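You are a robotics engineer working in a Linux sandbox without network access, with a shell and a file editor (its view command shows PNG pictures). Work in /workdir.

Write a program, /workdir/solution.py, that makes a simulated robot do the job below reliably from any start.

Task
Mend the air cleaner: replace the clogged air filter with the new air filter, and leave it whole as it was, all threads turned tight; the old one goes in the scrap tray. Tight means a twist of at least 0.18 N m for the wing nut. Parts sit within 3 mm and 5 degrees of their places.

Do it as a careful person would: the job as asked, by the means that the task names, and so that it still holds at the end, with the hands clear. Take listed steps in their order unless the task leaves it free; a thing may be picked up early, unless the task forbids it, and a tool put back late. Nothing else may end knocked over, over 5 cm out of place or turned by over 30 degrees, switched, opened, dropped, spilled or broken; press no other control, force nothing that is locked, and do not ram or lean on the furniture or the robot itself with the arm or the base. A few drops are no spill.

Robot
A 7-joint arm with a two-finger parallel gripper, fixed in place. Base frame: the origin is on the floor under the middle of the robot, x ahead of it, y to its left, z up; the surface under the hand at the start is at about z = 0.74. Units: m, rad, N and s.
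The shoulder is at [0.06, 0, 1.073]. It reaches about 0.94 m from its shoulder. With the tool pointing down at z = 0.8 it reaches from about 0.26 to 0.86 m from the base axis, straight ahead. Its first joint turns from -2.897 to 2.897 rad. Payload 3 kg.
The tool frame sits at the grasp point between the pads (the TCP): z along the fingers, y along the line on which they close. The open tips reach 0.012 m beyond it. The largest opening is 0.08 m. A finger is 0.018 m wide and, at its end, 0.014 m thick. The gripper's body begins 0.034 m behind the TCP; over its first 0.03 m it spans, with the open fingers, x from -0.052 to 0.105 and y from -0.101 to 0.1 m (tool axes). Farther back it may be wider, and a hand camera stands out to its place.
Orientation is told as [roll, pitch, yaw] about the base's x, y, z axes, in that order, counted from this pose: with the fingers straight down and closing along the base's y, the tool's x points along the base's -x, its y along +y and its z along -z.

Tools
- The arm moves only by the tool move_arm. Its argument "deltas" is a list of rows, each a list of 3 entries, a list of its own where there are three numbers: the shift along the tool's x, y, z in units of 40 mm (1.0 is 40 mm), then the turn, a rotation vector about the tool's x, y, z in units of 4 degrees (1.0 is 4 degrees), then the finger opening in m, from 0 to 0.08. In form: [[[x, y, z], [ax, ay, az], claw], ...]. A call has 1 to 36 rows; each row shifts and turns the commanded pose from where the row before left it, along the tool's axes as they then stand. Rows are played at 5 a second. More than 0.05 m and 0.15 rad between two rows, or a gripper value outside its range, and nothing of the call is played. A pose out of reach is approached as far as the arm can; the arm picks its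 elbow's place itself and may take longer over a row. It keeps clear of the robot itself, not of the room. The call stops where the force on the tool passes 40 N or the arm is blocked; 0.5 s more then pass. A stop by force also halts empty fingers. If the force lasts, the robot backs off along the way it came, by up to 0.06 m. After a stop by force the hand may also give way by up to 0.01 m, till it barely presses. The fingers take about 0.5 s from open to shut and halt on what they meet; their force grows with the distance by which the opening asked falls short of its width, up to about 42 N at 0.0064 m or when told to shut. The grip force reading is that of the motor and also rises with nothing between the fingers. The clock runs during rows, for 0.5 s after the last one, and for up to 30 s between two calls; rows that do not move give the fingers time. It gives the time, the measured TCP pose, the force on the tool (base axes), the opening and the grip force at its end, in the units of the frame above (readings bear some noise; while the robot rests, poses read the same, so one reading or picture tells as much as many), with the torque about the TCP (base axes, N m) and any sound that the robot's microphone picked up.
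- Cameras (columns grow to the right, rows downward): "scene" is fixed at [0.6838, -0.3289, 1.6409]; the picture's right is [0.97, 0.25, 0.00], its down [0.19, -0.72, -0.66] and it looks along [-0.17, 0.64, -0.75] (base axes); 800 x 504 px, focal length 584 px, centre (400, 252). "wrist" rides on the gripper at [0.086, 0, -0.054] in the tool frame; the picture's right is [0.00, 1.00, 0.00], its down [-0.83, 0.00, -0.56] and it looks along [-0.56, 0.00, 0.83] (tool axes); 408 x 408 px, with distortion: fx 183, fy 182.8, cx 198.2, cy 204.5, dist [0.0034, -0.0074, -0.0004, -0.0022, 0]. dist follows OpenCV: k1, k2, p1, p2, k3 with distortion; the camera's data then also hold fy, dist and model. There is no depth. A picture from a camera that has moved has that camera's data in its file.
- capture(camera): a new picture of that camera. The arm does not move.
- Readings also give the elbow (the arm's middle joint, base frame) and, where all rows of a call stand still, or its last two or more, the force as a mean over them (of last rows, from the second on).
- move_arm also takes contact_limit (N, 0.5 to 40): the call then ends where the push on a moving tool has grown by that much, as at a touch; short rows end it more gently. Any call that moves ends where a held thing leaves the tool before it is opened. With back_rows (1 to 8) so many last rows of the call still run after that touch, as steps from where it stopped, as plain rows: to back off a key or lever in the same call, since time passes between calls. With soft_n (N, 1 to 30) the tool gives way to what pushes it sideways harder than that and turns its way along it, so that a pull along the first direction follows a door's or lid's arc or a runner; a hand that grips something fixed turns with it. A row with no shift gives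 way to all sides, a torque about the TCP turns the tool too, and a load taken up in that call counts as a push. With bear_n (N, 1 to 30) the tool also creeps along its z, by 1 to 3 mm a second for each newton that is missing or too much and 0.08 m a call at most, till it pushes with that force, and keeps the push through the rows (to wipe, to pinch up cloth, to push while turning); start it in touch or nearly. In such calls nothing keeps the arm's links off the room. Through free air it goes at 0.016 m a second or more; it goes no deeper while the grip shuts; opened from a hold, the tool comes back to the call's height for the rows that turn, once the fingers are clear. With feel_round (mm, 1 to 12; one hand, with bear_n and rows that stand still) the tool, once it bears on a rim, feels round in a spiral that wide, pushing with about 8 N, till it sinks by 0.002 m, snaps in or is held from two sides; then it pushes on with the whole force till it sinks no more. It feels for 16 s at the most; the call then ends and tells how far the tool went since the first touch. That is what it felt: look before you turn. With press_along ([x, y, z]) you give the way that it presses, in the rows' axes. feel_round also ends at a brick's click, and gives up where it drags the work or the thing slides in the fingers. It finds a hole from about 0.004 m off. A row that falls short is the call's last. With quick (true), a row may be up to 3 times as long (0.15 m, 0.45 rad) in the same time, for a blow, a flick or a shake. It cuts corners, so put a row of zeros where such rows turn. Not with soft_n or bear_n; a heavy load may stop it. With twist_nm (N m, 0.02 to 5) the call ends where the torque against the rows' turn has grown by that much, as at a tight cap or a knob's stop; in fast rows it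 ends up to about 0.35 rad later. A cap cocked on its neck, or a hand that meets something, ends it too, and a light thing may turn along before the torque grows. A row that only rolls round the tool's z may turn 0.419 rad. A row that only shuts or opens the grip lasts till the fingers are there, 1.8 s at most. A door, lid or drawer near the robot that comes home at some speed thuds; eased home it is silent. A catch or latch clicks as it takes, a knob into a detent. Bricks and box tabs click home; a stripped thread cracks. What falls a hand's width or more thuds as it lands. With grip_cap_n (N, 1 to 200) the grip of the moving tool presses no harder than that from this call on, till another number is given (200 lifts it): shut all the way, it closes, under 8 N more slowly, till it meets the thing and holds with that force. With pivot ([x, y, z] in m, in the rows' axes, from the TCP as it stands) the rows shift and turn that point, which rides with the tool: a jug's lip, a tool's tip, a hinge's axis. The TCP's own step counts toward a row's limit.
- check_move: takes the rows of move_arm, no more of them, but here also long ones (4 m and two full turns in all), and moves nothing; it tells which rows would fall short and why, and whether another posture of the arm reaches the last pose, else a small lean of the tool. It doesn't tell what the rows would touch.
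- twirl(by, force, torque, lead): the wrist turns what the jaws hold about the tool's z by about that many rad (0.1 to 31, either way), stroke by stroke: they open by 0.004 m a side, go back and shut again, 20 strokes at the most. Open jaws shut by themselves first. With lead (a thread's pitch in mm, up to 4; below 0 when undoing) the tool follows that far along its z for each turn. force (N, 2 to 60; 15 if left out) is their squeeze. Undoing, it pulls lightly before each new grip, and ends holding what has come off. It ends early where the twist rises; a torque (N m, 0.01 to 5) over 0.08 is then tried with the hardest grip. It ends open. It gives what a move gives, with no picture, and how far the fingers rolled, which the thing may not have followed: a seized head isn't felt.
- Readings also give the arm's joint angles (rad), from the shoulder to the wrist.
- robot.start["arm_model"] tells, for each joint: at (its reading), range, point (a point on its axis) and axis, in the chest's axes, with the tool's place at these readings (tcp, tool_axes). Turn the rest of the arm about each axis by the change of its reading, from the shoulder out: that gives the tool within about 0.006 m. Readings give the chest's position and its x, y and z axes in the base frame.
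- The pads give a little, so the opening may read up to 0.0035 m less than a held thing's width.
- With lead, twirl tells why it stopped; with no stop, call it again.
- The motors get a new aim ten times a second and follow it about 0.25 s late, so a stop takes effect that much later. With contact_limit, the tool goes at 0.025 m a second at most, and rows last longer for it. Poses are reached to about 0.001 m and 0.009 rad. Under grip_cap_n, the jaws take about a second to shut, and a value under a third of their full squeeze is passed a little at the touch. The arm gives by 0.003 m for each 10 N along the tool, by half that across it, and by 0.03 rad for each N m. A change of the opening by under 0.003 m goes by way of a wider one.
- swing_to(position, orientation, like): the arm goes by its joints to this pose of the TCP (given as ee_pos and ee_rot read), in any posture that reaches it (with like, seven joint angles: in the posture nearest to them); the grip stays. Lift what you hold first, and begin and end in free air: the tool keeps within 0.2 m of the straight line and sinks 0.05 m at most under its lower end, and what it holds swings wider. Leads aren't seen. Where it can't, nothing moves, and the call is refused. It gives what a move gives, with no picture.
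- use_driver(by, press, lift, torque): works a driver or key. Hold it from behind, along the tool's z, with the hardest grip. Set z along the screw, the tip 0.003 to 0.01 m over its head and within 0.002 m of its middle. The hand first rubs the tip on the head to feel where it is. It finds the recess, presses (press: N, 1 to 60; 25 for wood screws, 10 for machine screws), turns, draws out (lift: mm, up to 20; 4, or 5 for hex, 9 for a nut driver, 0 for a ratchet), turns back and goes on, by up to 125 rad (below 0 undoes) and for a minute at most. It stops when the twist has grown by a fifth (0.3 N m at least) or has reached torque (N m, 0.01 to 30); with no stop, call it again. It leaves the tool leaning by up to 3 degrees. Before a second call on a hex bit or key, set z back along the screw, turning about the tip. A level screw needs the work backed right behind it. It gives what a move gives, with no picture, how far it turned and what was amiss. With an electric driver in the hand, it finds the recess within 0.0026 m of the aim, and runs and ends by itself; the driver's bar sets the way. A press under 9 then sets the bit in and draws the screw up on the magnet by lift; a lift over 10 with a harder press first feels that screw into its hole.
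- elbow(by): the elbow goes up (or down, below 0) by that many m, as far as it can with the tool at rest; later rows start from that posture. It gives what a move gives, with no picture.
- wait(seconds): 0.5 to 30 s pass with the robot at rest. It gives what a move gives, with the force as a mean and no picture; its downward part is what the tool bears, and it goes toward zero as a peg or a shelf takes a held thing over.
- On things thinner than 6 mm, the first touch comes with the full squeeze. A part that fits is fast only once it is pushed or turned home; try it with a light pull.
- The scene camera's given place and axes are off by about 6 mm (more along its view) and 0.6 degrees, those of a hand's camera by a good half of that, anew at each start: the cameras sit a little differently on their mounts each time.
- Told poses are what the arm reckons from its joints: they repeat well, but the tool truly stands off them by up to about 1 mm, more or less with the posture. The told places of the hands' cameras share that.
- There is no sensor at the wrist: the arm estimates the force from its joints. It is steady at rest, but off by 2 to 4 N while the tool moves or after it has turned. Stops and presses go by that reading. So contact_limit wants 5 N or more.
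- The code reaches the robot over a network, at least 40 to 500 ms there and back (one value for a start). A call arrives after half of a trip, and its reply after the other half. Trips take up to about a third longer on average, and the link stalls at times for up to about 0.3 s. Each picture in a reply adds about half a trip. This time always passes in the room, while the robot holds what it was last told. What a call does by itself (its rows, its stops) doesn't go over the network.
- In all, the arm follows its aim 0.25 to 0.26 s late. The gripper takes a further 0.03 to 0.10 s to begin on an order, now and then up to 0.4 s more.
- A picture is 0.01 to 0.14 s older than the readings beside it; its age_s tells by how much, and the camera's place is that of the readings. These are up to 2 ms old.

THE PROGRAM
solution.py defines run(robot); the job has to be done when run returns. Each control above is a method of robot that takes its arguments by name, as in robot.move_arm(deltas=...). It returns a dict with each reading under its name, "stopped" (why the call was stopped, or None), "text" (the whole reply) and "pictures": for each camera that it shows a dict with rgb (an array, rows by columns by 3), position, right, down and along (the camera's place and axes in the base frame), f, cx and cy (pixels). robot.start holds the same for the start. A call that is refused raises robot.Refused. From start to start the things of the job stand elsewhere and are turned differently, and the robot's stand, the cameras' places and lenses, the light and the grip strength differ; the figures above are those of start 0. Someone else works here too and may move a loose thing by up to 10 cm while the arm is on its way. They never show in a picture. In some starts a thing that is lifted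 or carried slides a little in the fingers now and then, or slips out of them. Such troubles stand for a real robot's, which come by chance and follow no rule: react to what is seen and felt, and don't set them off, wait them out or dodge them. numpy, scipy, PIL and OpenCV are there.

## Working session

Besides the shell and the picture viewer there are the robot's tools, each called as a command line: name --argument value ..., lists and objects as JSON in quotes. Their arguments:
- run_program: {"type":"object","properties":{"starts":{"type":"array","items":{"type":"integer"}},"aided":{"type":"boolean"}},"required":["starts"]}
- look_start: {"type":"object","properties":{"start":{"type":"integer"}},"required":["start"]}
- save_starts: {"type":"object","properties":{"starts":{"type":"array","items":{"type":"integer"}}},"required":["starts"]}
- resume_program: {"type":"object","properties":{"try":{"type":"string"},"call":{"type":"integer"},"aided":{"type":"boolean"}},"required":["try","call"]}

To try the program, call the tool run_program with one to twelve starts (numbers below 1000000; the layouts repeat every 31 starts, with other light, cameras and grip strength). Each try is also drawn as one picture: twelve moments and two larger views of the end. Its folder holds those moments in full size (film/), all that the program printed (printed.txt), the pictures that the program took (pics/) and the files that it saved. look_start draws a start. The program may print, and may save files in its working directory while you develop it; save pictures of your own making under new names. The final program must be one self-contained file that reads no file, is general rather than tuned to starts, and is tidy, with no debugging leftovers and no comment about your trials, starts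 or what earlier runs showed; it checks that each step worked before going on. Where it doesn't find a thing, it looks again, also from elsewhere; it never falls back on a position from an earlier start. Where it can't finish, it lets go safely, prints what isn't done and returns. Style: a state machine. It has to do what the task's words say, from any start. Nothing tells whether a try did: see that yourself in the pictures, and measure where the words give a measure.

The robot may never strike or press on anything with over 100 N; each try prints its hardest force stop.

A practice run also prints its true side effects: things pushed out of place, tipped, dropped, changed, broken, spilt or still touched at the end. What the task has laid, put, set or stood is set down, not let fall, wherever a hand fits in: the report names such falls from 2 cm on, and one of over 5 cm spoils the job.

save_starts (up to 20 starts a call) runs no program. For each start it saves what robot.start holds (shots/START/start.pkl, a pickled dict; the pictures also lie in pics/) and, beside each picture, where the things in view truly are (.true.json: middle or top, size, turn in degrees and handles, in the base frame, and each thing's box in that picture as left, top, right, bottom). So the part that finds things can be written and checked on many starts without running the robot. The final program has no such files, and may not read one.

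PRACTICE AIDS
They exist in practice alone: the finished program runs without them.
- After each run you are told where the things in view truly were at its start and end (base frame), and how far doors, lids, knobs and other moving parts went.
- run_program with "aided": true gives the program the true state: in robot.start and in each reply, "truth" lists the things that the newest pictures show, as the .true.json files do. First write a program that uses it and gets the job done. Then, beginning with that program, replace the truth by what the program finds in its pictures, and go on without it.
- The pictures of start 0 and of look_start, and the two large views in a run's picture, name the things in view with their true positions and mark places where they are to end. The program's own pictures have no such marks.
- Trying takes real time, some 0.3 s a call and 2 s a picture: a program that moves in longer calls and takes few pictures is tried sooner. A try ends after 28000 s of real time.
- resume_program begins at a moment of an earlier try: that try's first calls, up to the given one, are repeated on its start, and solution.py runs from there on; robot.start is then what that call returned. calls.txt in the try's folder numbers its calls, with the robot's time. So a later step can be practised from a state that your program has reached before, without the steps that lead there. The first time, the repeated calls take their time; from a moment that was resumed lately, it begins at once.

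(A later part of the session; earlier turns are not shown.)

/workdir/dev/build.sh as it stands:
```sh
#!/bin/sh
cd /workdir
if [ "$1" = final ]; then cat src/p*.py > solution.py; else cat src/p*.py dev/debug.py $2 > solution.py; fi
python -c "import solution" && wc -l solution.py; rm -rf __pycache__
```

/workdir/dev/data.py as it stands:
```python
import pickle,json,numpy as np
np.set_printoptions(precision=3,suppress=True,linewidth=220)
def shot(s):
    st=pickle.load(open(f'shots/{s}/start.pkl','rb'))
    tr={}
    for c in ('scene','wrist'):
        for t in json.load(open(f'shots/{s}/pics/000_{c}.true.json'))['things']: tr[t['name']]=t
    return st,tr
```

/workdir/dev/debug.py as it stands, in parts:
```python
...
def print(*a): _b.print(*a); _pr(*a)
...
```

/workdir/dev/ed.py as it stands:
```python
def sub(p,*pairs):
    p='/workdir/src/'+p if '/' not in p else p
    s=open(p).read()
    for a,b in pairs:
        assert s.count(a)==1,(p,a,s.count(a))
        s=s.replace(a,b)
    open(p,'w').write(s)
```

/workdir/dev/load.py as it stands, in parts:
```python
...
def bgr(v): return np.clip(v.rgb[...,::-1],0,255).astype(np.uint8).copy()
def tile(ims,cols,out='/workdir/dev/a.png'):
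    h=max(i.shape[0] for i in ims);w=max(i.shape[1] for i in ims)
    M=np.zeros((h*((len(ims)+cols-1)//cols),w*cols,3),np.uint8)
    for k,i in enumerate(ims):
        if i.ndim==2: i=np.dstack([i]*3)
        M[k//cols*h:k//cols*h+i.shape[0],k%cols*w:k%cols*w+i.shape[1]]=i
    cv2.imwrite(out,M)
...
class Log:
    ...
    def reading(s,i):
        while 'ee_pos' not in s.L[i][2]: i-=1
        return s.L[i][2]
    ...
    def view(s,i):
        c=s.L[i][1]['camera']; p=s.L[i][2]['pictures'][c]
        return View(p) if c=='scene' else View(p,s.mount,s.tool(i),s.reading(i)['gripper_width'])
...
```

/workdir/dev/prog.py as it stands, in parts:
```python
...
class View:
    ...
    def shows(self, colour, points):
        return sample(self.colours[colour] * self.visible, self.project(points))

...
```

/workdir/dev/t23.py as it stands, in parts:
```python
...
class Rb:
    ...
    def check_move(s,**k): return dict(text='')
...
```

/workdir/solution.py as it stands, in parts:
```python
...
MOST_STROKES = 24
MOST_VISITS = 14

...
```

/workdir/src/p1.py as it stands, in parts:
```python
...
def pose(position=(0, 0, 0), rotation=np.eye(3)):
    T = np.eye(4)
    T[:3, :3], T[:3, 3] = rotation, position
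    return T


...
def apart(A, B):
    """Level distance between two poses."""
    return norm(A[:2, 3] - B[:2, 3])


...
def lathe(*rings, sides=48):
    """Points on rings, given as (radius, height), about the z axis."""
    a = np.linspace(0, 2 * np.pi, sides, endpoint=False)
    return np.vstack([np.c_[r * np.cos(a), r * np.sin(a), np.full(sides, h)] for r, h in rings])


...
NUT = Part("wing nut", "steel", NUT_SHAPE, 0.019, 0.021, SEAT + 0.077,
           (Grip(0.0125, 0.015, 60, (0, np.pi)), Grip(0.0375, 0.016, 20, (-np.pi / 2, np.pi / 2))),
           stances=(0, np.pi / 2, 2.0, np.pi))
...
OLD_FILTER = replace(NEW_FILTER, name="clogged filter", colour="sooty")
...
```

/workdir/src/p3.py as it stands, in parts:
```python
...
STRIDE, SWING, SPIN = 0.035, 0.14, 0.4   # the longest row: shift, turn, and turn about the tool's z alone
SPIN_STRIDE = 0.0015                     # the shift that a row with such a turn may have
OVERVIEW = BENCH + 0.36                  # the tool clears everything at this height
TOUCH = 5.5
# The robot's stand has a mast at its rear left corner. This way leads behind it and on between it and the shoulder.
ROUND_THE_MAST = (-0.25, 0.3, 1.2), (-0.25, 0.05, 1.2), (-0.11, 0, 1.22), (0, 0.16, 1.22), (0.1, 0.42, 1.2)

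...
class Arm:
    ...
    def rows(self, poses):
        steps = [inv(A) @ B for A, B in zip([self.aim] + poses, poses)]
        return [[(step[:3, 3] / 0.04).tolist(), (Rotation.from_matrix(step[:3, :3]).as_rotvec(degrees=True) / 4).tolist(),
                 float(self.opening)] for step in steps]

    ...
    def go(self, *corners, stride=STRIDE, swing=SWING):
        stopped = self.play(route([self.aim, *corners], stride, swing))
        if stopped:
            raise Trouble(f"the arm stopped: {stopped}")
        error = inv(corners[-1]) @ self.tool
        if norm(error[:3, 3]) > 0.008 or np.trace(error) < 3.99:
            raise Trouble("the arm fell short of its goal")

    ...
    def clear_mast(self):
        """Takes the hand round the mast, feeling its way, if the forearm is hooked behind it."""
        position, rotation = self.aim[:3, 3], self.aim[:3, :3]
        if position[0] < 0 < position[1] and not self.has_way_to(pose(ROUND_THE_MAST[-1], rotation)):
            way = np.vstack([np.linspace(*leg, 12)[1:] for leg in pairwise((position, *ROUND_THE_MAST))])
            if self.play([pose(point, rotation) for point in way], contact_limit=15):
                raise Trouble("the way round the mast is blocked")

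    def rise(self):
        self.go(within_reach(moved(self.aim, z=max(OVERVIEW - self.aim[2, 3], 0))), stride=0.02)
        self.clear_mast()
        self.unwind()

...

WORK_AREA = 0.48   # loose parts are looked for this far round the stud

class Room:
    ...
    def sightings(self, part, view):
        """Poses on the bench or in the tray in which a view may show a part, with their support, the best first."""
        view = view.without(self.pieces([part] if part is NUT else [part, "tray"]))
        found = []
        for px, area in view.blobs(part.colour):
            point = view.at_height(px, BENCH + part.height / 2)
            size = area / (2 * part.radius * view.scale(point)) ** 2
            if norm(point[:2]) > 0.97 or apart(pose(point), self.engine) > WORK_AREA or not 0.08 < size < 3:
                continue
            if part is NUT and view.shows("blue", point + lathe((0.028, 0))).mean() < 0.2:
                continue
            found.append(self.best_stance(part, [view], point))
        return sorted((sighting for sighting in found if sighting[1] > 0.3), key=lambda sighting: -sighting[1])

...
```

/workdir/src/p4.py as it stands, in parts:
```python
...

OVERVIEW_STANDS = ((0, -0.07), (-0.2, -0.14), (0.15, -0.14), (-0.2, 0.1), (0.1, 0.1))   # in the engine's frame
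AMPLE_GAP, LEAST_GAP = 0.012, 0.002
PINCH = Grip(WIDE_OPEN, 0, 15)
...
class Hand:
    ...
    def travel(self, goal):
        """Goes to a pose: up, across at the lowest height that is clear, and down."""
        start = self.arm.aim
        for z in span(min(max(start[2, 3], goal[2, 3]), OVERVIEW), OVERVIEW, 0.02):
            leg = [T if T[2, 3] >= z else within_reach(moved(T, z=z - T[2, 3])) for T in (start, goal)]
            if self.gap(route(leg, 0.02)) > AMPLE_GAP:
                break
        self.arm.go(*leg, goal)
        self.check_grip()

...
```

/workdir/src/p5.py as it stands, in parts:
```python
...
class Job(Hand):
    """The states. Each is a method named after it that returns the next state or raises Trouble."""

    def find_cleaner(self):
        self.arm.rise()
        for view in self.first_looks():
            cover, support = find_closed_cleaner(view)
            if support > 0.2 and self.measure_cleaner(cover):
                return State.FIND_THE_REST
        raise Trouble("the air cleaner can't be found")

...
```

```bash
cd /workdir && head -5 runs/049_start3176/trace.txt | cut -c1-330; grep -E "check_move|REFUS|reach" runs/049_start{45,61,8,3118,53}/trace.txt | cut -c1-330; python - <<'E'
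import pickle
for r in ('049_start3176','049_start45','049_start61'):
  for n,kw,o in pickle.load(open(f'runs/{r}/log.pkl','rb'))[:5]:
    print(n,o.get('ee_pos'),o.get('joint angles'),o.get('elbow'))
E
```

```text
   #1 t1 r1  [-0.1736, 0.372, 1.1979] [0.0, 0.0, -0.001] F [0.1, 0.2, -0.1] Mz -0.01 w 0.08 q7 1.728
   #2 check_move would fall short: row 2, 3 (row 2: the arm would meet the robot's body; short by 0.081 m and 0.0 rad; another posture of the arm reaches the last pose)
   #3 t8 r36 {'contact_limit': 15} [-0.2499, 0.2736, 1.2002] [0.0, 0.0, -0.001] F [2.3, 2.3, -0.9] Mz 0.07 w 0.08 q7 1.564 out of reach, approached as far as the arm can: row 13 (row 13: the arm would meet the robot's body; short by 0.02 m and 0.0 rad)
   REFUSED move_arm row 1 steps farther than a row can; nothing moved
Traceback (most recent call last):
runs/049_start45/trace.txt:   #2 check_move would fall short: row 2, 3 (row 2: the arm would meet the robot's body; short by 0.085 m and 0.0 rad; another posture of the arm reaches the last pose)
runs/049_start61/trace.txt:   #2 check_move would fall short: row 2, 3 (row 2: the arm would meet the robot's body; short by 0.077 m and 0.0 rad; another posture of the arm reaches the last pose)
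runs/049_start8/trace.txt:   #2 check_move every row is in reach
runs/049_start8/trace.txt:   REFUSED swing_to it found no way there; nothing moved
runs/049_start8/trace.txt:   #5 check_move every row is in reach
runs/049_start8/trace.txt:   REFUSED swing_to it found no way there; nothing moved
runs/049_start3118/trace.txt:   #2 check_move every row is in reach
runs/049_start3118/trace.txt:   REFUSED swing_to it found no way there; nothing moved
runs/049_start3118/trace.txt:   #5 check_move every row is in reach
runs/049_start3118/trace.txt:   REFUSED swing_to it found no way there; nothing moved
runs/049_start53/trace.txt:   #2 check_move every row is in reach
runs/049_start53/trace.txt:   #5 check_move every row is in reach
start [-0.1736, 0.372, 1.1979] [1.045, -0.637, 0.827, 2.121, 0.454, 1.494, 1.728] [-0.0638, -0.093, 1.3599]
move_arm [-0.1736, 0.372, 1.1979] [1.045, -0.637, 0.827, 2.121, 0.454, 1.494, 1.728] [-0.0638, -0.093, 1.3599]
check_move None None None
move_arm [-0.2499, 0.2736, 1.2002] [0.775, -1.262, 0.878, 2.11, 0.908, 1.944, 1.564] [-0.188, -0.154, 1.2191]
move_arm None None None
start [-0.1475, 0.3621, 1.1774] [1.098, -0.679, 0.763, 2.232, 0.452, 1.452, 1.679] [-0.0599, -0.109, 1.356]
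move_arm [-0.1475, 0.362, 1.1774] [1.098, -0.679, 0.763, 2.232, 0.452, 1.452, 1.679] [-0.0601, -0.11, 1.3561]
check_move None None None
move_arm [-0.0798, 0.0448, 1.2204] [1.349, -1.611, 0.335, 2.501, 0.422, 2.211, 1.597] [-0.0371, -0.3049, 1.138]
move_arm [0.1, 0.4197, 1.2004] [1.054, -0.468, 0.34, 2.183, 0.154, 1.407, 1.335] [-0.0, -0.05, 1.39]
start [-0.1652, 0.3758, 1.1982] [1.089, -0.604, 0.787, 2.126, 0.415, 1.477, 1.738] [-0.053, -0.0892, 1.366]
move_arm [-0.1652, 0.3758, 1.1982] [1.089, -0.604, 0.787, 2.126, 0.415, 1.477, 1.738] [-0.053, -0.0892, 1.366]
check_move None None None
move_arm [-0.0802, 0.0442, 1.2197] [1.365, -1.609, 0.337, 2.503, 0.424, 2.206, 1.611] [-0.0321, -0.3062, 1.138]
move_arm [0.0999, 0.4197, 1.2006] [1.072, -0.466, 0.326, 2.183, 0.147, 1.405, 1.34] [0.002, -0.0511, 1.39]
```

```bash
cd /workdir && cat > dev/x_cur.py <<'E'
def _run(robot):
    j=Job(robot); a=j.arm
    def p(t): print(t,a.reading['t'],a.reading['ee_pos'],a.reading['joint angles'],a.reading['stopped'] or '')
    position, rotation = a.aim[:3, 3], a.aim[:3, :3]
    for z in (1.15,1.2):
     for y1 in (0.3,0.36):
      out=[]
      for X in (-0.24,-0.25,-0.26,-0.27,-0.28):
        pts=(position,(X,y1,z),(X,0.05,z))
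        way = np.vstack([np.linspace(*leg, n)[1:] for leg,n in zip(pairwise(pts),(11,26))])
        t=robot.check_move(deltas=a.rows([pose(point, rotation) for point in way]))['text']
        out.append(t[18:40] if 'short' in t else 'ok')
      print(z,y1,out)
E
dev/build.sh dev dev/x_cur.py
```

```text
1504 solution.py
```

run_program --starts '[45,61,3176]' --aided true

```text
start 45: the program ran to its end; ended at 4 s after 20 calls; force stops 0; side effects: none; picture: runs/050_start45/film.png
truly, at the start (base frame, m): new air filter middle [0.046, 0.572, 0.766], turned -39.0 degrees; air cleaner cover middle [0.187, 0.578, 0.853], turned 0.0 degrees; wing nut middle [0.187, 0.578, 0.902], turned 0.0 degrees; scrap top [0.447, 0.603, 0.744], turned 0.0 degrees
truly, at the end (base frame, m): new air filter middle [0.046, 0.572, 0.766], turned -39.0 degrees; air cleaner cover middle [0.187, 0.578, 0.853], turned 0.0 degrees; wing nut middle [0.187, 0.578, 0.902], turned 0.0 degrees; scrap top [0.447, 0.603, 0.744], turned 0.0 degrees
1.15 0.3 ['row 18, 22, 23, 24, 25', 'ok', 'ok', 'ok', 'ok']
1.15 0.36 ['row 21, 24, 25, 26, 27', 'ok', 'ok', 'ok', 'ok']
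1.2 0.3 ['row 13, 14, 15, 16, 17', 'ok', 'ok', 'ok', 'ok']
1.2 0.36 ['row 18, 19, 20, 21, 22', 'ok', 'ok', 'ok', 'ok']

start 61: the program ran to its end; ended at 4 s after 20 calls; force stops 0; side effects: none; picture: runs/050_start61/film.png
truly, at the start (base frame, m): new air filter middle [0.183, 0.497, 0.766], turned 115.0 degrees; air cleaner cover middle [0.187, 0.628, 0.853], turned 0.0 degrees; wing nut middle [0.187, 0.628, 0.902], turned 0.0 degrees; scrap top [0.447, 0.653, 0.744], turned 0.0 degrees
truly, at the end (base frame, m): new air filter middle [0.183, 0.497, 0.766], turned 115.0 degrees; air cleaner cover middle [0.187, 0.628, 0.853], turned 0.0 degrees; wing nut middle [0.187, 0.628, 0.902], turned 0.0 degrees; scrap top [0.447, 0.653, 0.744], turned 0.0 degrees
1.15 0.3 ['row 18, 22, 23, 24, 25', 'ok', 'ok', 'ok', 'ok']
1.15 0.36 ['row 21, 24, 25, 26, 27', 'ok', 'ok', 'ok', 'ok']
1.2 0.3 ['row 13, 14, 15, 16, 17', 'ok', 'ok', 'ok', 'ok']
1.2 0.36 ['row 17, 18, 19, 20, 21', 'ok', 'ok', 'ok', 'ok']

start 3176: the program ran to its end; ended at 2 s after 20 calls; force stops 0; side effects: none; picture: runs/050_start3176/film.png
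truly, at the start (base frame, m): new air filter middle [0.046, 0.572, 0.766], turned -39.0 degrees; air cleaner cover middle [0.187, 0.578, 0.853], turned 0.0 degrees; wing nut middle [0.187, 0.578, 0.902], turned 0.0 degrees; scrap top [0.447, 0.603, 0.744], turned 0.0 degrees
truly, at the end (base frame, m): new air filter middle [0.046, 0.572, 0.766], turned -39.0 degrees; air cleaner cover middle [0.187, 0.578, 0.853], turned 0.0 degrees; wing nut middle [0.187, 0.578, 0.902], turned 0.0 degrees; scrap top [0.447, 0.603, 0.744], turned 0.0 degrees
1.15 0.3 ['row 17, 18, 19, 20, 21', 'ok', 'ok', 'ok', 'ok']
1.15 0.36 ['row 20, 21, 22, 23, 24', 'ok', 'ok', 'ok', 'ok']
1.2 0.3 ['row 13, 14, 15, 16, 17', 'row 14, 15, 16, 17, 18', 'row 14, 15, 16, 17, 18', 'row 15, 16, 17, 18, 19', 'ok']
1.2 0.36 ['row 18, 19, 20, 21, 22', 'row 18, 19, 20, 21, 22', 'row 18, 19, 20, 21, 22', 'row 19, 20, 21, 22, 23', 'ok']
```

```bash
cd /workdir/dev && python - <<'E'
from ed import sub
sub('p3.py',("(-0.25, 0.3, 1.2), (-0.25, 0.05, 1.2)","(-0.265, 0.32, 1.15), (-0.265, 0.05, 1.15)"))
E
cd /workdir && cat > dev/x_cur.py <<'E'
def _run(robot):
    j=Job(robot); a=j.arm
    def p(t): print(t,a.reading['t'],a.reading['ee_pos'],a.reading['joint angles'],a.reading['stopped'] or '')
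    a.rise(); p('risen')
E
dev/build.sh dev dev/x_cur.py
```

```text
1495 solution.py
```

run_program --starts '[45,61,3176]' --aided true

```text
start 45: the program ran to its end; ended at 45 s after 4 calls; force stops 0; side effects: none; picture: runs/051_start45/film.png
truly, at the start (base frame, m): new air filter middle [0.046, 0.572, 0.766], turned -39.0 degrees; air cleaner cover middle [0.187, 0.578, 0.853], turned 0.0 degrees; wing nut middle [0.187, 0.578, 0.902], turned 0.0 degrees; scrap top [0.447, 0.603, 0.744], turned 0.0 degrees
truly, at the end (base frame, m): new air filter middle [0.046, 0.572, 0.766], turned -39.0 degrees; air cleaner cover middle [0.187, 0.578, 0.853], turned 0.0 degrees; wing nut middle [0.187, 0.578, 0.902], turned 0.0 degrees; scrap top [0.447, 0.603, 0.744], turned 0.0 degrees
risen 45.1 [0.1002, 0.42, 1.2007] [1.347, -0.438, 0.105, 2.183, 0.045, 1.395, 1.435]

start 61: the program ran to its end; ended at 45 s after 4 calls; force stops 0; side effects: none; picture: runs/051_start61/film.png
truly, at the start (base frame, m): new air filter middle [0.183, 0.497, 0.766], turned 115.0 degrees; air cleaner cover middle [0.187, 0.628, 0.853], turned 0.0 degrees; wing nut middle [0.187, 0.628, 0.902], turned 0.0 degrees; scrap top [0.447, 0.653, 0.744], turned 0.0 degrees
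truly, at the end (base frame, m): new air filter middle [0.183, 0.497, 0.766], turned 115.0 degrees; air cleaner cover middle [0.187, 0.628, 0.853], turned 0.0 degrees; wing nut middle [0.187, 0.628, 0.902], turned 0.0 degrees; scrap top [0.447, 0.653, 0.744], turned 0.0 degrees
risen 45.0 [0.1001, 0.42, 1.2004] [1.272, -0.443, 0.166, 2.183, 0.072, 1.396, 1.408]

start 3176: the program ran to its end; ended at 44 s after 4 calls; force stops 0; side effects: none; picture: runs/051_start3176/film.png
truly, at the start (base frame, m): new air filter middle [0.046, 0.572, 0.766], turned -39.0 degrees; air cleaner cover middle [0.187, 0.578, 0.853], turned 0.0 degrees; wing nut middle [0.187, 0.578, 0.902], turned 0.0 degrees; scrap top [0.447, 0.603, 0.744], turned 0.0 degrees
truly, at the end (base frame, m): new air filter middle [0.046, 0.572, 0.766], turned -39.0 degrees; air cleaner cover middle [0.187, 0.578, 0.853], turned 0.0 degrees; wing nut middle [0.187, 0.578, 0.902], turned 0.0 degrees; scrap top [0.447, 0.603, 0.744], turned 0.0 degrees
risen 44.3 [0.0999, 0.4206, 1.1997] [1.328, -0.438, 0.12, 2.183, 0.052, 1.393, 1.429]
```

```bash
cd /workdir/dev && python - <<'E'
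from ed import sub
sub('p3.py',("        self.clear_mast()\n",""))
sub('p5.py',("    def find_cleaner(self):\n","    def find_cleaner(self):\n        self.arm.clear_mast()\n"))
E
cd /workdir; cat runs/041_start59/printed.txt | head -5; python dev/ev.py 041_start59 | head -20 | cut -c1-200
```

```text
While trying to take off the cover: the arm stopped: stopped in row 7: the held thing left the tool; the commanded pose is now the measured one.
While trying to take off the cover: the cover can't be found.
While trying to take off the cover: the cover can't be found.
While trying to take off the cover: the cover can't be found.
While trying to take off the cover: the cover can't be found.
== 041_start59
   #101 nut HELD [2. 0. 6.] t0; #107 nut [0.413 0.276 0.75 ] t0; 
  #117 !! [0.5488, 0.2131, 0.9254] w0.0 heard: thud stopped in row 7: the held thing left the too
   #122 cover [ 0.848 -0.371  0.777] t88;
```

View /workdir/runs/041_start59/film.png

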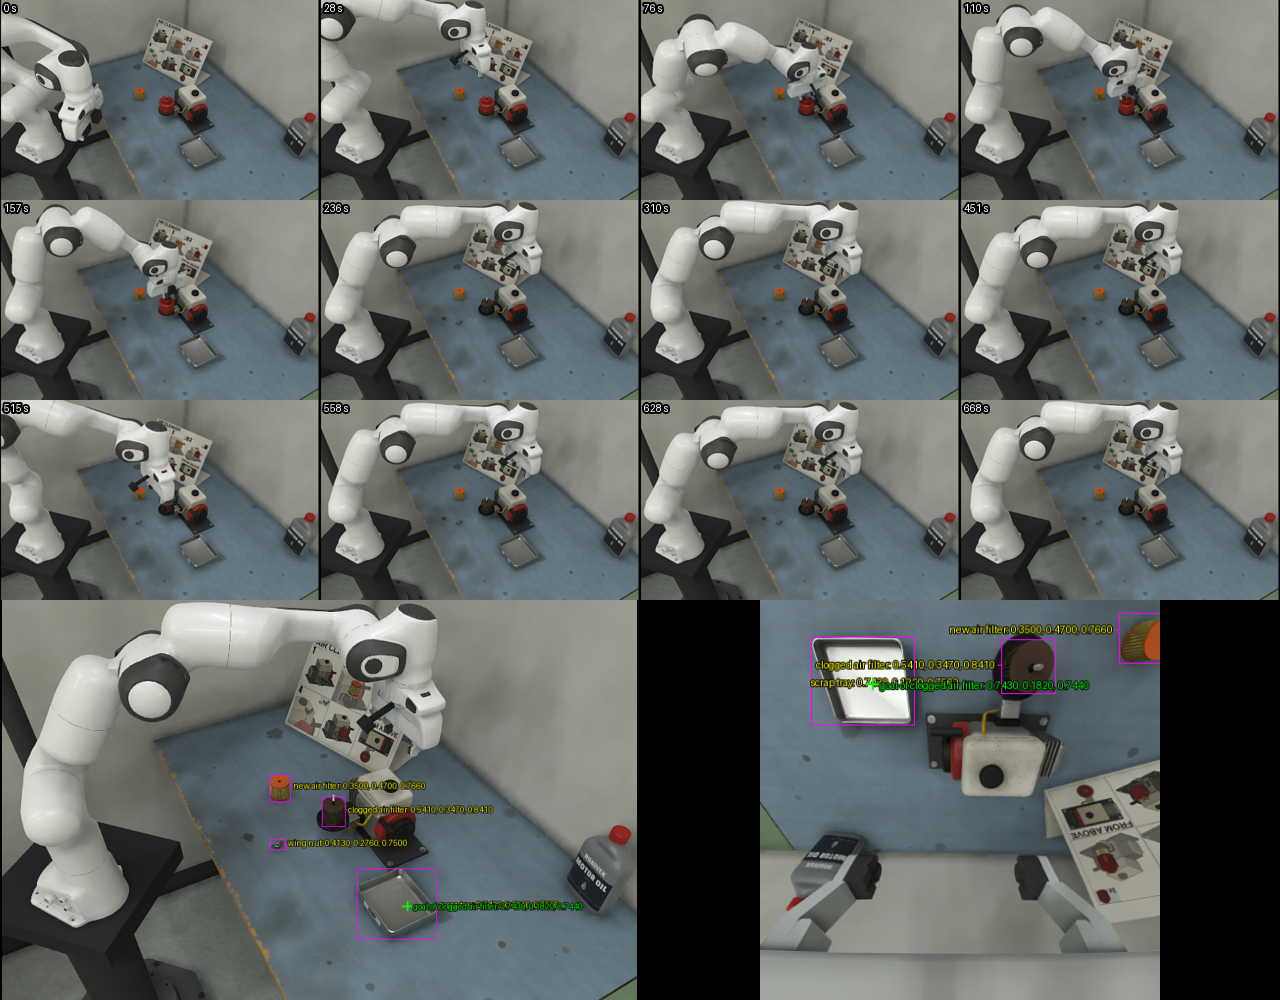

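```bash
cd /workdir/dev && python - <<'E'
from ed import sub
sub('p3.py',("""            if norm(point[:2]) > 0.97 or apart(pose(point), self.engine) > WORK_AREA or not 0.08 < size < 3:
                continue
            if part is NUT and view.shows("blue", point + lathe((0.028, 0))).mean() < 0.2:
                continue
""","""            afield = apart(pose(point), self.engine) > WORK_AREA
            if norm(point[:2]) > 0.97 or not 0.08 < size < 3 or (afield and part in (NUT, OLD_FILTER)):
                continue
            surround = point + lathe((part.radius + 0.45 * part.height, 0))
            if (afield or part is NUT) and view.shows("blue", surround).mean() < 0.2:
                continue
"""),
("WORK_AREA = 0.48   # loose parts are looked for this far round the stud","WORK_AREA = 0.48   # farther from the stud than this, only parts of a vivid colour are looked for"),
("SPIN_STRIDE = 0.0015                     # the shift that a row with such a turn may have\n",
 "SPIN_STRIDE = 0.0015                     # the shift that a row with such a turn may have\nCARRY_STRIDE = 0.016\n"))
sub('p4.py',("self.arm.go(*leg, goal)","self.arm.go(*leg, goal, stride=CARRY_STRIDE if self.held else STRIDE)"))
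E
cat mk.py b_run.py b_drop.py; sed -n 115,122p ../runs/041_start59/calls.txt | cut -c1-150
```

```text
"""mk.py TRY body.py : builds a dev solution that restores the job's knowledge from a logged try and runs body(job)."""
from load import *
import os
L=Log(sys.argv[1])
facing=[L.reading(i)['ee_rot'][2] for i in L.wrist if abs(L.reading(i)['ee_pos'][2]-.95)<.005][0]
open('/workdir/dev/x_cur.py','w').write(f'''
def _run(robot):
    j=Job(robot); j.mount=np.array({L.mount.tolist()}); j.room.engine=np.array({L.engine.tolist()}); j.facing={facing}
    j.arm.opening=0 if robot.start['grip_force']>5 else j.arm.width
    body(j)
def setup(j,fitted):
    j.room.parts={{p:pose(j.room.stud(p.seat)) for p in fitted}}
    j.find_the_rest()
def true(j,name):
    for n,k,o in j.robot.log[::-1]:
        if n=='capture': return [t for t in o['truth'] if t['name'].startswith(name)]
def drop(j,T,turned=0):
    j.travel(T); j.held=None; j.arm.grip(min(j.arm.width+.02,.08)); j.arm.rest(); j.recover()
ARGS={sys.argv[3:]}
'''+open(sys.argv[2]).read())
os.system('/workdir/dev/build.sh dev dev/x_cur.py')
def body(j):
    setup(j,eval(ARGS[0]))
    if len(ARGS)>2: setattr(j,ARGS[2],lambda:State.DONE)
    j.run(State[ARGS[1]])
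def body(j):
    """args: fitted, part, state, end, list of (x,y,z,yaw,lean) drops in the engine frame"""
    fitted,part=eval(ARGS[0]),eval(ARGS[1])
    setup(j,fitted)
    if NUT not in fitted: j.locate(NUT)
    setattr(j,ARGS[3],lambda:State.DONE)
    for x,y,z,yaw,lean in eval(ARGS[4]):
        T=j.locate(part)
        j.unscrew_nut() if part is NUT and j.room.on_stud(T) else j.take(part)
        j.travel(j.placing(apply(j.room.engine,(x,y,z)),j.facing+yaw,lean)); j.arm.grip(min(j.arm.width+.02,.08)); j.arm.rest()
        j.held=None; j.recover()
        print('DROPPED',(x,y,z,yaw,lean),'at call',len(j.robot.log)); j.run(State[ARGS[2]])
        print('at call',len(j.robot.log))
115 192.5 s move_arm
116 194.7 s move_arm
117 197.6 s move_arm
118 198.9 s wait
119 200.1 s move_arm
120 202.7 s move_arm
121 204.5 s move_arm
122 204.8 s capture
```

```bash
cd /workdir/dev && OMP_NUM_THREADS=1 python mk.py 041_start59 b_run.py "(OLD_FILTER,)" REMOVE_COVER scrap_old_filter
```

```text
1512 solution.py
```

resume_program --try "041_start59" --call 122 --aided true

```text
start 59: the program ran to its end; ended at 708 s after 302 calls; force stops 0; side effects: none; picture: runs/052_start59/film.png
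truly, at the start (base frame, m): new air filter middle [0.35, 0.47, 0.766], turned -150.0 degrees; air cleaner cover middle [0.541, 0.347, 0.853], turned -45.0 degrees; wing nut middle [0.541, 0.347, 0.902], turned -45.0 degrees; scrap top [0.742, 0.181, 0.744], turned -45.0 degrees
truly, at the end (base frame, m): new air filter middle [0.35, 0.47, 0.766], turned -150.0 degrees; wing nut middle [0.413, 0.276, 0.75], turned 46.0 degrees; clogged air filter middle [0.541, 0.347, 0.841], turned -45.0 degrees; scrap top [0.743, 0.182, 0.744], turned -45.0 degrees; scrap tray middle [0.743, 0.182, 0.756], turned -45.0 degrees
While trying to take off the cover: the cover can't be found.
While trying to take off the cover: the cover can't be found.
While trying to take off the cover: the cover can't be found.
While trying to take off the cover: the cover can't be found.
While trying to take off the cover: the cover can't be found.
While trying to take off the cover: the cover can't be found.
While trying to take off the cover: the cover can't be found.
While trying to take off the cover: the cover can't be found.
While trying to take off the cover: the cover can't be found.
While trying to take off the cover: the cover can't be found.
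While trying to take off the cover: the cover can't be found.
While trying to take off the cover: the cover can't be found.
While trying to take off the cover: the cover can't be found.
While trying to take off the cover: the cover can't be found.
Not done: take off the cover; put the clogged filter in the scrap tray; fit the new filter; fit the cover; start the wing nut on its thread; tighten the wing nut; check the finished work.
```

```bash
cd /workdir && head -48 runs/052_start59/trace.txt | grep -v "^   #[0-9]* t" | cut -c1-190; cat dev/load.py | head -50
```

```text
   #2 pic wrist new:[0.35, 0.47, 0.766]y-150.0t0 air:[0.848, -0.371, 0.777]y109.0t88 wing:[0.413, 0.276, 0.75]y46.0t0 clogged:[0.541, 0.347, 0.841]y-45.0t0 scrap:[0.743, 0.182, 0.756]y-45.0t
   #3 pic scene new:[0.35, 0.47, 0.766]y-150.0t0 wing:[0.413, 0.276, 0.75]y46.0t0 clogged:[0.541, 0.347, 0.841]y-45.0t0 scrap:[0.743, 0.182, 0.756]y-45.0t0
 search(LEAFLET_PATTERN) -> (<[0.4266 0.7173 0.74  ] yaw -25.4 tilt 0.0>, 0.6417)  [0.7s]
   #5 pic wrist new:[0.35, 0.47, 0.766]y-150.0t0 wing:[0.413, 0.276, 0.75]y46.0t0 clogged:[0.541, 0.347, 0.841]y-45.0t0 scrap:[0.743, 0.182, 0.756]y-45.0t0
 sightings(new filter) -> ((<[0.3496 0.471  0.74  ] yaw 11.6 tilt 0.0>, 0.9649))  [0.0s]
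 sightings(cover) -> ()  [0.0s]
 search(TRAY_PATTERN) -> (<[0.7416 0.1827 0.74  ] yaw 135.9 tilt 0.0>, 0.8154)  [0.3s]
 search(TRAY_PATTERN) -> (<[0.7416 0.1827 0.74  ] yaw 135.9 tilt 0.0>, 0.8154)  [0.3s]
 find_the_rest() -> State.REMOVE_NUT ========= [1.4s]
   #7 pic wrist new:[0.35, 0.47, 0.766]y-150.0t0 wing:[0.413, 0.276, 0.75]y46.0t0 clogged:[0.541, 0.347, 0.841]y-45.0t0 scrap:[0.743, 0.182, 0.756]y-45.0t0
 sightings(new filter) -> ((<[0.3498 0.4711 0.74  ] yaw 9.5 tilt 0.0>, 0.9298))  [0.0s]
 sightings(cover) -> ()  [0.0s]
 search(TRAY_PATTERN) -> (<[0.7429 0.1839 0.74  ] yaw 135.0 tilt 0.0>, 0.8207)  [0.3s]
   #9 pic wrist new:[0.35, 0.47, 0.766]y-150.0t0 wing:[0.413, 0.276, 0.75]y46.0t0 clogged:[0.541, 0.347, 0.841]y-45.0t0 scrap:[0.743, 0.182, 0.756]y-45.0t0
 sightings(cover) -> ()  [0.0s]
   #11 pic wrist new:[0.35, 0.47, 0.766]y-150.0t0 wing:[0.413, 0.276, 0.75]y46.0t0 clogged:[0.541, 0.347, 0.841]y-45.0t0 scrap:[0.743, 0.182, 0.756]y-45.0t0
 recognise (None, 0.0000)
 find_fitted(cover) -> None  [0.0s]
 sightings(cover) -> ()  [0.0s]
   #13 pic wrist new:[0.35, 0.47, 0.766]y-150.0t0 air:[0.848, -0.371, 0.777]y109.0t88 wing:[0.413, 0.276, 0.75]y46.0t0 clogged:[0.541, 0.347, 0.841]y-45.0t0 scrap:[0.743, 0.182, 0.756]y-45.0
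   #15 pic wrist new:[0.35, 0.47, 0.766]y-150.0t0 wing:[0.413, 0.276, 0.75]y46.0t0 clogged:[0.541, 0.347, 0.841]y-45.0t0 scrap:[0.743, 0.182, 0.756]y-45.0t0
 recognise (None, 0.0000)
 sightings(cover) -> ()  [0.0s]
 find_tumbled(cover, (view, view, view), [0.5416 0.3473 0.8535]) -> None  [0.5s]
 examine(cover, [0.5416 0.3473 0.8535]) -> None  [0.7s]
   #17 pic wrist new:[0.35, 0.47, 0.766]y-150.0t0 wing:[0.413, 0.276, 0.75]y46.0t0 clogged:[0.541, 0.347, 0.841]y-45.0t0
 sightings(cover) -> ()  [0.0s]
   #19 pic wrist new:[0.35, 0.47, 0.766]y-150.0t0 wing:[0.413, 0.276, 0.75]y46.0t0 clogged:[0.541, 0.347, 0.841]y-45.0t0 scrap:[0.743, 0.182, 0.756]y-45.0t0
 sightings(cover) -> ()  [0.0s]
   #21 pic wrist new:[0.35, 0.47, 0.766]y-150.0t0 wing:[0.413, 0.276, 0.75]y46.0t0 clogged:[0.541, 0.347, 0.841]y-45.0t0
 sightings(cover) -> ()  [0.0s]
   #23 pic wrist new:[0.35, 0.47, 0.766]y-150.0t0 wing:[0.413, 0.276, 0.75]y46.0t0 clogged:[0.541, 0.347, 0.841]y-45.0t0 scrap:[0.743, 0.182, 0.756]y-45.0t0
 sightings(cover) -> ()  [0.0s]
   #24 pic scene new:[0.35, 0.47, 0.766]y-150.0t0 wing:[0.413, 0.276, 0.75]y46.0t0 clogged:[0.541, 0.347, 0.841]y-45.0t0 scrap:[0.743, 0.182, 0.756]y-45.0t0
 sightings(cover) -> ()  [0.0s]
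While trying to take off the cover: the cover can't be found.
import sys,glob,types,time,pickle
sys.path.insert(0,'/workdir/dev')
from data import *
src=''.join(open(f).read() for f in sorted(glob.glob('/workdir/src/p*.py')))
open('/workdir/dev/prog.py','w').write(src)
from prog import *
def toolpose(r): return pose(r['ee_pos'],Rotation.from_euler('xyz',r['ee_rot']).as_matrix()@DOWN)
def yawof(T): return np.degrees(bearing(T[:3,0]))
def bgr(v): return np.clip(v.rgb[...,::-1],0,255).astype(np.uint8).copy()
def tile(ims,cols,out='/workdir/dev/a.png'):
    h=max(i.shape[0] for i in ims);w=max(i.shape[1] for i in ims)
    M=np.zeros((h*((len(ims)+cols-1)//cols),w*cols,3),np.uint8)
    for k,i in enumerate(ims):
        if i.ndim==2: i=np.dstack([i]*3)
        M[k//cols*h:k//cols*h+i.shape[0],k%cols*w:k%cols*w+i.shape[1]]=i
    cv2.imwrite(out,M)
def maps(v):
    o=np.zeros(v.rgb.shape,np.uint8)+90
    for n,c in (('blue',(200,120,40)),('pale',(220,220,220)),('brown',(20,60,20)),('red',(0,0,255)),('orange',(0,200,255))): o[v.colours[n]>0]=c
    o[v.visible==0]//=3
    return o
def readlog(name):
    L=pickle.load(open(f'/workdir/runs/{name}/log.pkl','rb'))
    files={c:iter(sorted(glob.glob(f'/workdir/runs/{name}/pics/*_{c}.png'),key=lambda f:int(f.split('/')[-1].split('_')[0]))) for c in ('scene','wrist')}
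    files={c:list(f) for c,f in files.items()}
    for n,k,o in L[:0:-1]:
        for c,p in o.get('pictures',{}).items(): p['rgb']=cv2.imread(files[c].pop())[...,::-1].copy()
    return L
class Log:
    def __init__(s,name):
        name,_,base=name.partition(':'); s.name=name; s.L=readlog(name); s.mount=np.eye(4)
        s.pics=[i for i,(n,k,o) in enumerate(s.L) if n=='capture']
        s.wrist=[i for i in s.pics if s.L[i][1]['camera']=='wrist']
        if base:
            B=Log(base); s.mount,s.cover,s.engine=B.mount,B.cover,B.engine; return
        for k in range(len(s.wrist)-5):
            if abs(s.reading(s.wrist[k+1])['ee_pos'][2]-0.95)<.005: break
        V=[s.view(i) for i in s.wrist[k:k+6]]
        s.mount,s.cover=calibrate(V,find_closed_cleaner(V[0])[0])
        s.engine,_=search(V[:2],ENGINE_PATTERN,(*s.cover[:2,3],BENCH),0,span(-np.pi,np.pi,0.05))
    def reading(s,i):
        while 'ee_pos' not in s.L[i][2]: i-=1
        return s.L[i][2]
    def tool(s,i): return toolpose(s.reading(i))
    def view(s,i):
        c=s.L[i][1]['camera']; p=s.L[i][2]['pictures'][c]
        return View(p) if c=='scene' else View(p,s.mount,s.tool(i),s.reading(i)['gripper_width'])
    def truth(s,i,name):
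        for t in s.L[i][2].get('truth',[]):
            if t['name'].startswith(name): return t
```

```bash
cd /workdir/dev && python - <<'E'
from ed import sub
sub('p4.py',("""OVERVIEW_STANDS = ((0, -0.07), (-0.2, -0.14), (0.15, -0.14), (-0.2, 0.1), (0.1, 0.1))   # in the engine's frame
""","""OVERVIEW_STANDS = (0, -0.07), (-0.2, -0.14), (0.15, -0.14), (-0.2, 0.1), (0.1, 0.1), (0.42, -0.1)   # engine's frame
"""))
E
OMP_NUM_THREADS=1 python mk.py 041_start59 b_run.py "(OLD_FILTER,)" REMOVE_COVER scrap_old_filter; sed -i 's/^MOST_VISITS = 14/MOST_VISITS = 4/' ../solution.py
```

```text
1512 solution.py
```

resume_program --try "041_start59" --call 122 --aided true

```text
start 59: the program ran to its end; ended at 373 s after 98 calls; force stops 0; side effects: none; picture: runs/053_start59/film.png
truly, at the start (base frame, m): new air filter middle [0.35, 0.47, 0.766], turned -150.0 degrees; air cleaner cover middle [0.541, 0.347, 0.853], turned -45.0 degrees; wing nut middle [0.541, 0.347, 0.902], turned -45.0 degrees; scrap top [0.742, 0.181, 0.744], turned -45.0 degrees
truly, at the end (base frame, m): new air filter middle [0.35, 0.47, 0.766], turned -150.0 degrees; air cleaner cover middle [0.848, -0.371, 0.777], turned 109.0 degrees; wing nut middle [0.413, 0.276, 0.75], turned 46.0 degrees; clogged air filter middle [0.541, 0.347, 0.841], turned -45.0 degrees; scrap top [0.743, 0.182, 0.744], turned -45.0 degrees; scrap tray middle [0.743, 0.182, 0.756], turned -45.0 degrees
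While trying to take off the cover: the cover can't be found.
While trying to take off the cover: the cover can't be found.
While trying to take off the cover: the cover can't be found.
While trying to take off the cover: the cover can't be found.
Not done: take off the cover; put the clogged filter in the scrap tray; fit the new filter; fit the cover; start the wing nut on its thread; tighten the wing nut; check the finished work.
```

```bash
cd /workdir && sed -n 46,66p runs/053_start59/trace.txt | cut -c1-150; cd dev; python - <<'E'
from load import *
L=Log('053_start59:041_start59')
ids=[i for i in L.wrist if 24<i<33]
tile([bgr(L.view(i)) for i in ids],3)
E
```

```text
   #25 pic wrist new:[0.35, 0.47, 0.766]y-150.0t0 air:[0.848, -0.371, 0.777]y109.0t88 wing:[0.413, 0.276, 0.75]y46.0t0 clogged:[0.541, 0.347, 0.841]y-
 sightings(cover) -> ()  [0.0s]
   #26 pic scene new:[0.35, 0.47, 0.766]y-150.0t0 air:[0.848, -0.371, 0.777]y109.0t88 wing:[0.413, 0.276, 0.75]y46.0t0 clogged:[0.541, 0.347, 0.841]y-
 sightings(cover) -> ()  [0.0s]
While trying to take off the cover: the cover can't be found.
   #27 t248 r1  [0.7688, -0.0206, 1.0993] [0.002, 0.0, 0.801] F [-0.5, -0.3, 0.3] Mz -0.07 w 0.032 q7 -0.815
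   #28 t248 r1  [0.7688, -0.0206, 1.0993] [0.002, 0.0, 0.801] F [-0.6, -0.4, 0.7] Mz -0.07 w 0.032 q7 -0.815
   #29 t252 r15  [0.4931, 0.2986, 1.0995] [-0.002, 0.0, 0.799] F [0.5, 0.1, -0.1] Mz -0.11 w 0.032 q7 -0.218
   #30 pic wrist new:[0.35, 0.47, 0.766]y-150.0t0 wing:[0.413, 0.276, 0.75]y46.0t0 clogged:[0.541, 0.347, 0.841]y-45.0t0 scrap:[0.743, 0.182, 0.756]y-
 sightings(new filter) -> ((<[0.3496 0.4712 0.74  ] yaw 10.6 tilt 0.0>, 1.0000))  [0.0s]
 sightings(cover) -> ()  [0.0s]
 search(TRAY_PATTERN) -> (<[0.7429 0.1839 0.74  ] yaw 135.9 tilt 0.0>, 0.8304)  [0.3s]
   #31 t255 r3  [0.4934, 0.2984, 1.0997] [-0.002, 0.0, 0.799] F [0.3, 0.5, 0.0] Mz -0.16 w 0.032 q7 -0.22
   #32 pic wrist new:[0.35, 0.47, 0.766]y-150.0t0 wing:[0.413, 0.276, 0.75]y46.0t0 clogged:[0.541, 0.347, 0.841]y-45.0t0 scrap:[0.743, 0.182, 0.756]y-
 sightings(cover) -> ()  [0.0s]
   #33 t258 r9  [0.5845, 0.3901, 0.9835] [-0.002, 0.0, 0.799] F [-0.4, 0.6, 0.0] Mz -0.1 w 0.032 q7 -0.058
   #34 pic wrist new:[0.35, 0.47, 0.766]y-150.0t0 wing:[0.413, 0.276, 0.75]y46.0t0 clogged:[0.541, 0.347, 0.841]y-45.0t0 scrap:[0.743, 0.182, 0.756]y-
 recognise (None, 0.0000)
 find_fitted(cover) -> None  [0.0s]
 sightings(cover) -> ()  [0.0s]
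   #35 t261 r10  [0.5424, 0.3469, 0.9835] [0.003, -0.005, -0.202] F [0.2, 3.0, 2.0] Mz -0.17 w 0.032 q7 0.871
```

View /workdir/dev/a.png

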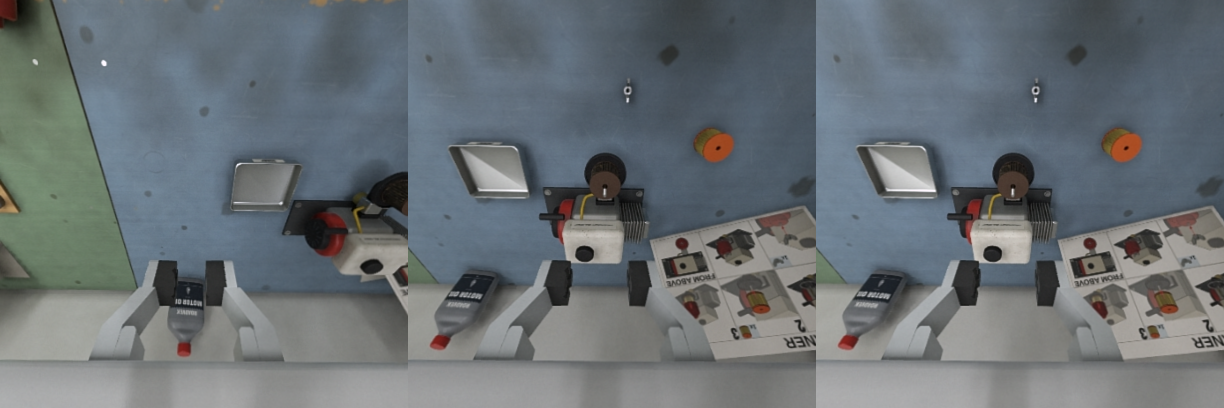

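```bash
cd /workdir/dev && python - <<'E'
from ed import sub
sub('p4.py',("""OVERVIEW_STANDS = (0, -0.07), (-0.2, -0.14), (0.15, -0.14), (-0.2, 0.1), (0.1, 0.1), (0.42, -0.1)   # engine's frame
""","""OVERVIEW_STANDS = (0, -0.07), (-0.2, -0.14), (0.15, -0.14), (-0.2, 0.1), (0.1, 0.1)   # in the engine's frame
"""))
E
cd ..; dev/build.sh dev; rm -rf src_v4; cp -r src src_v4
```

```text
1494 solution.py
```

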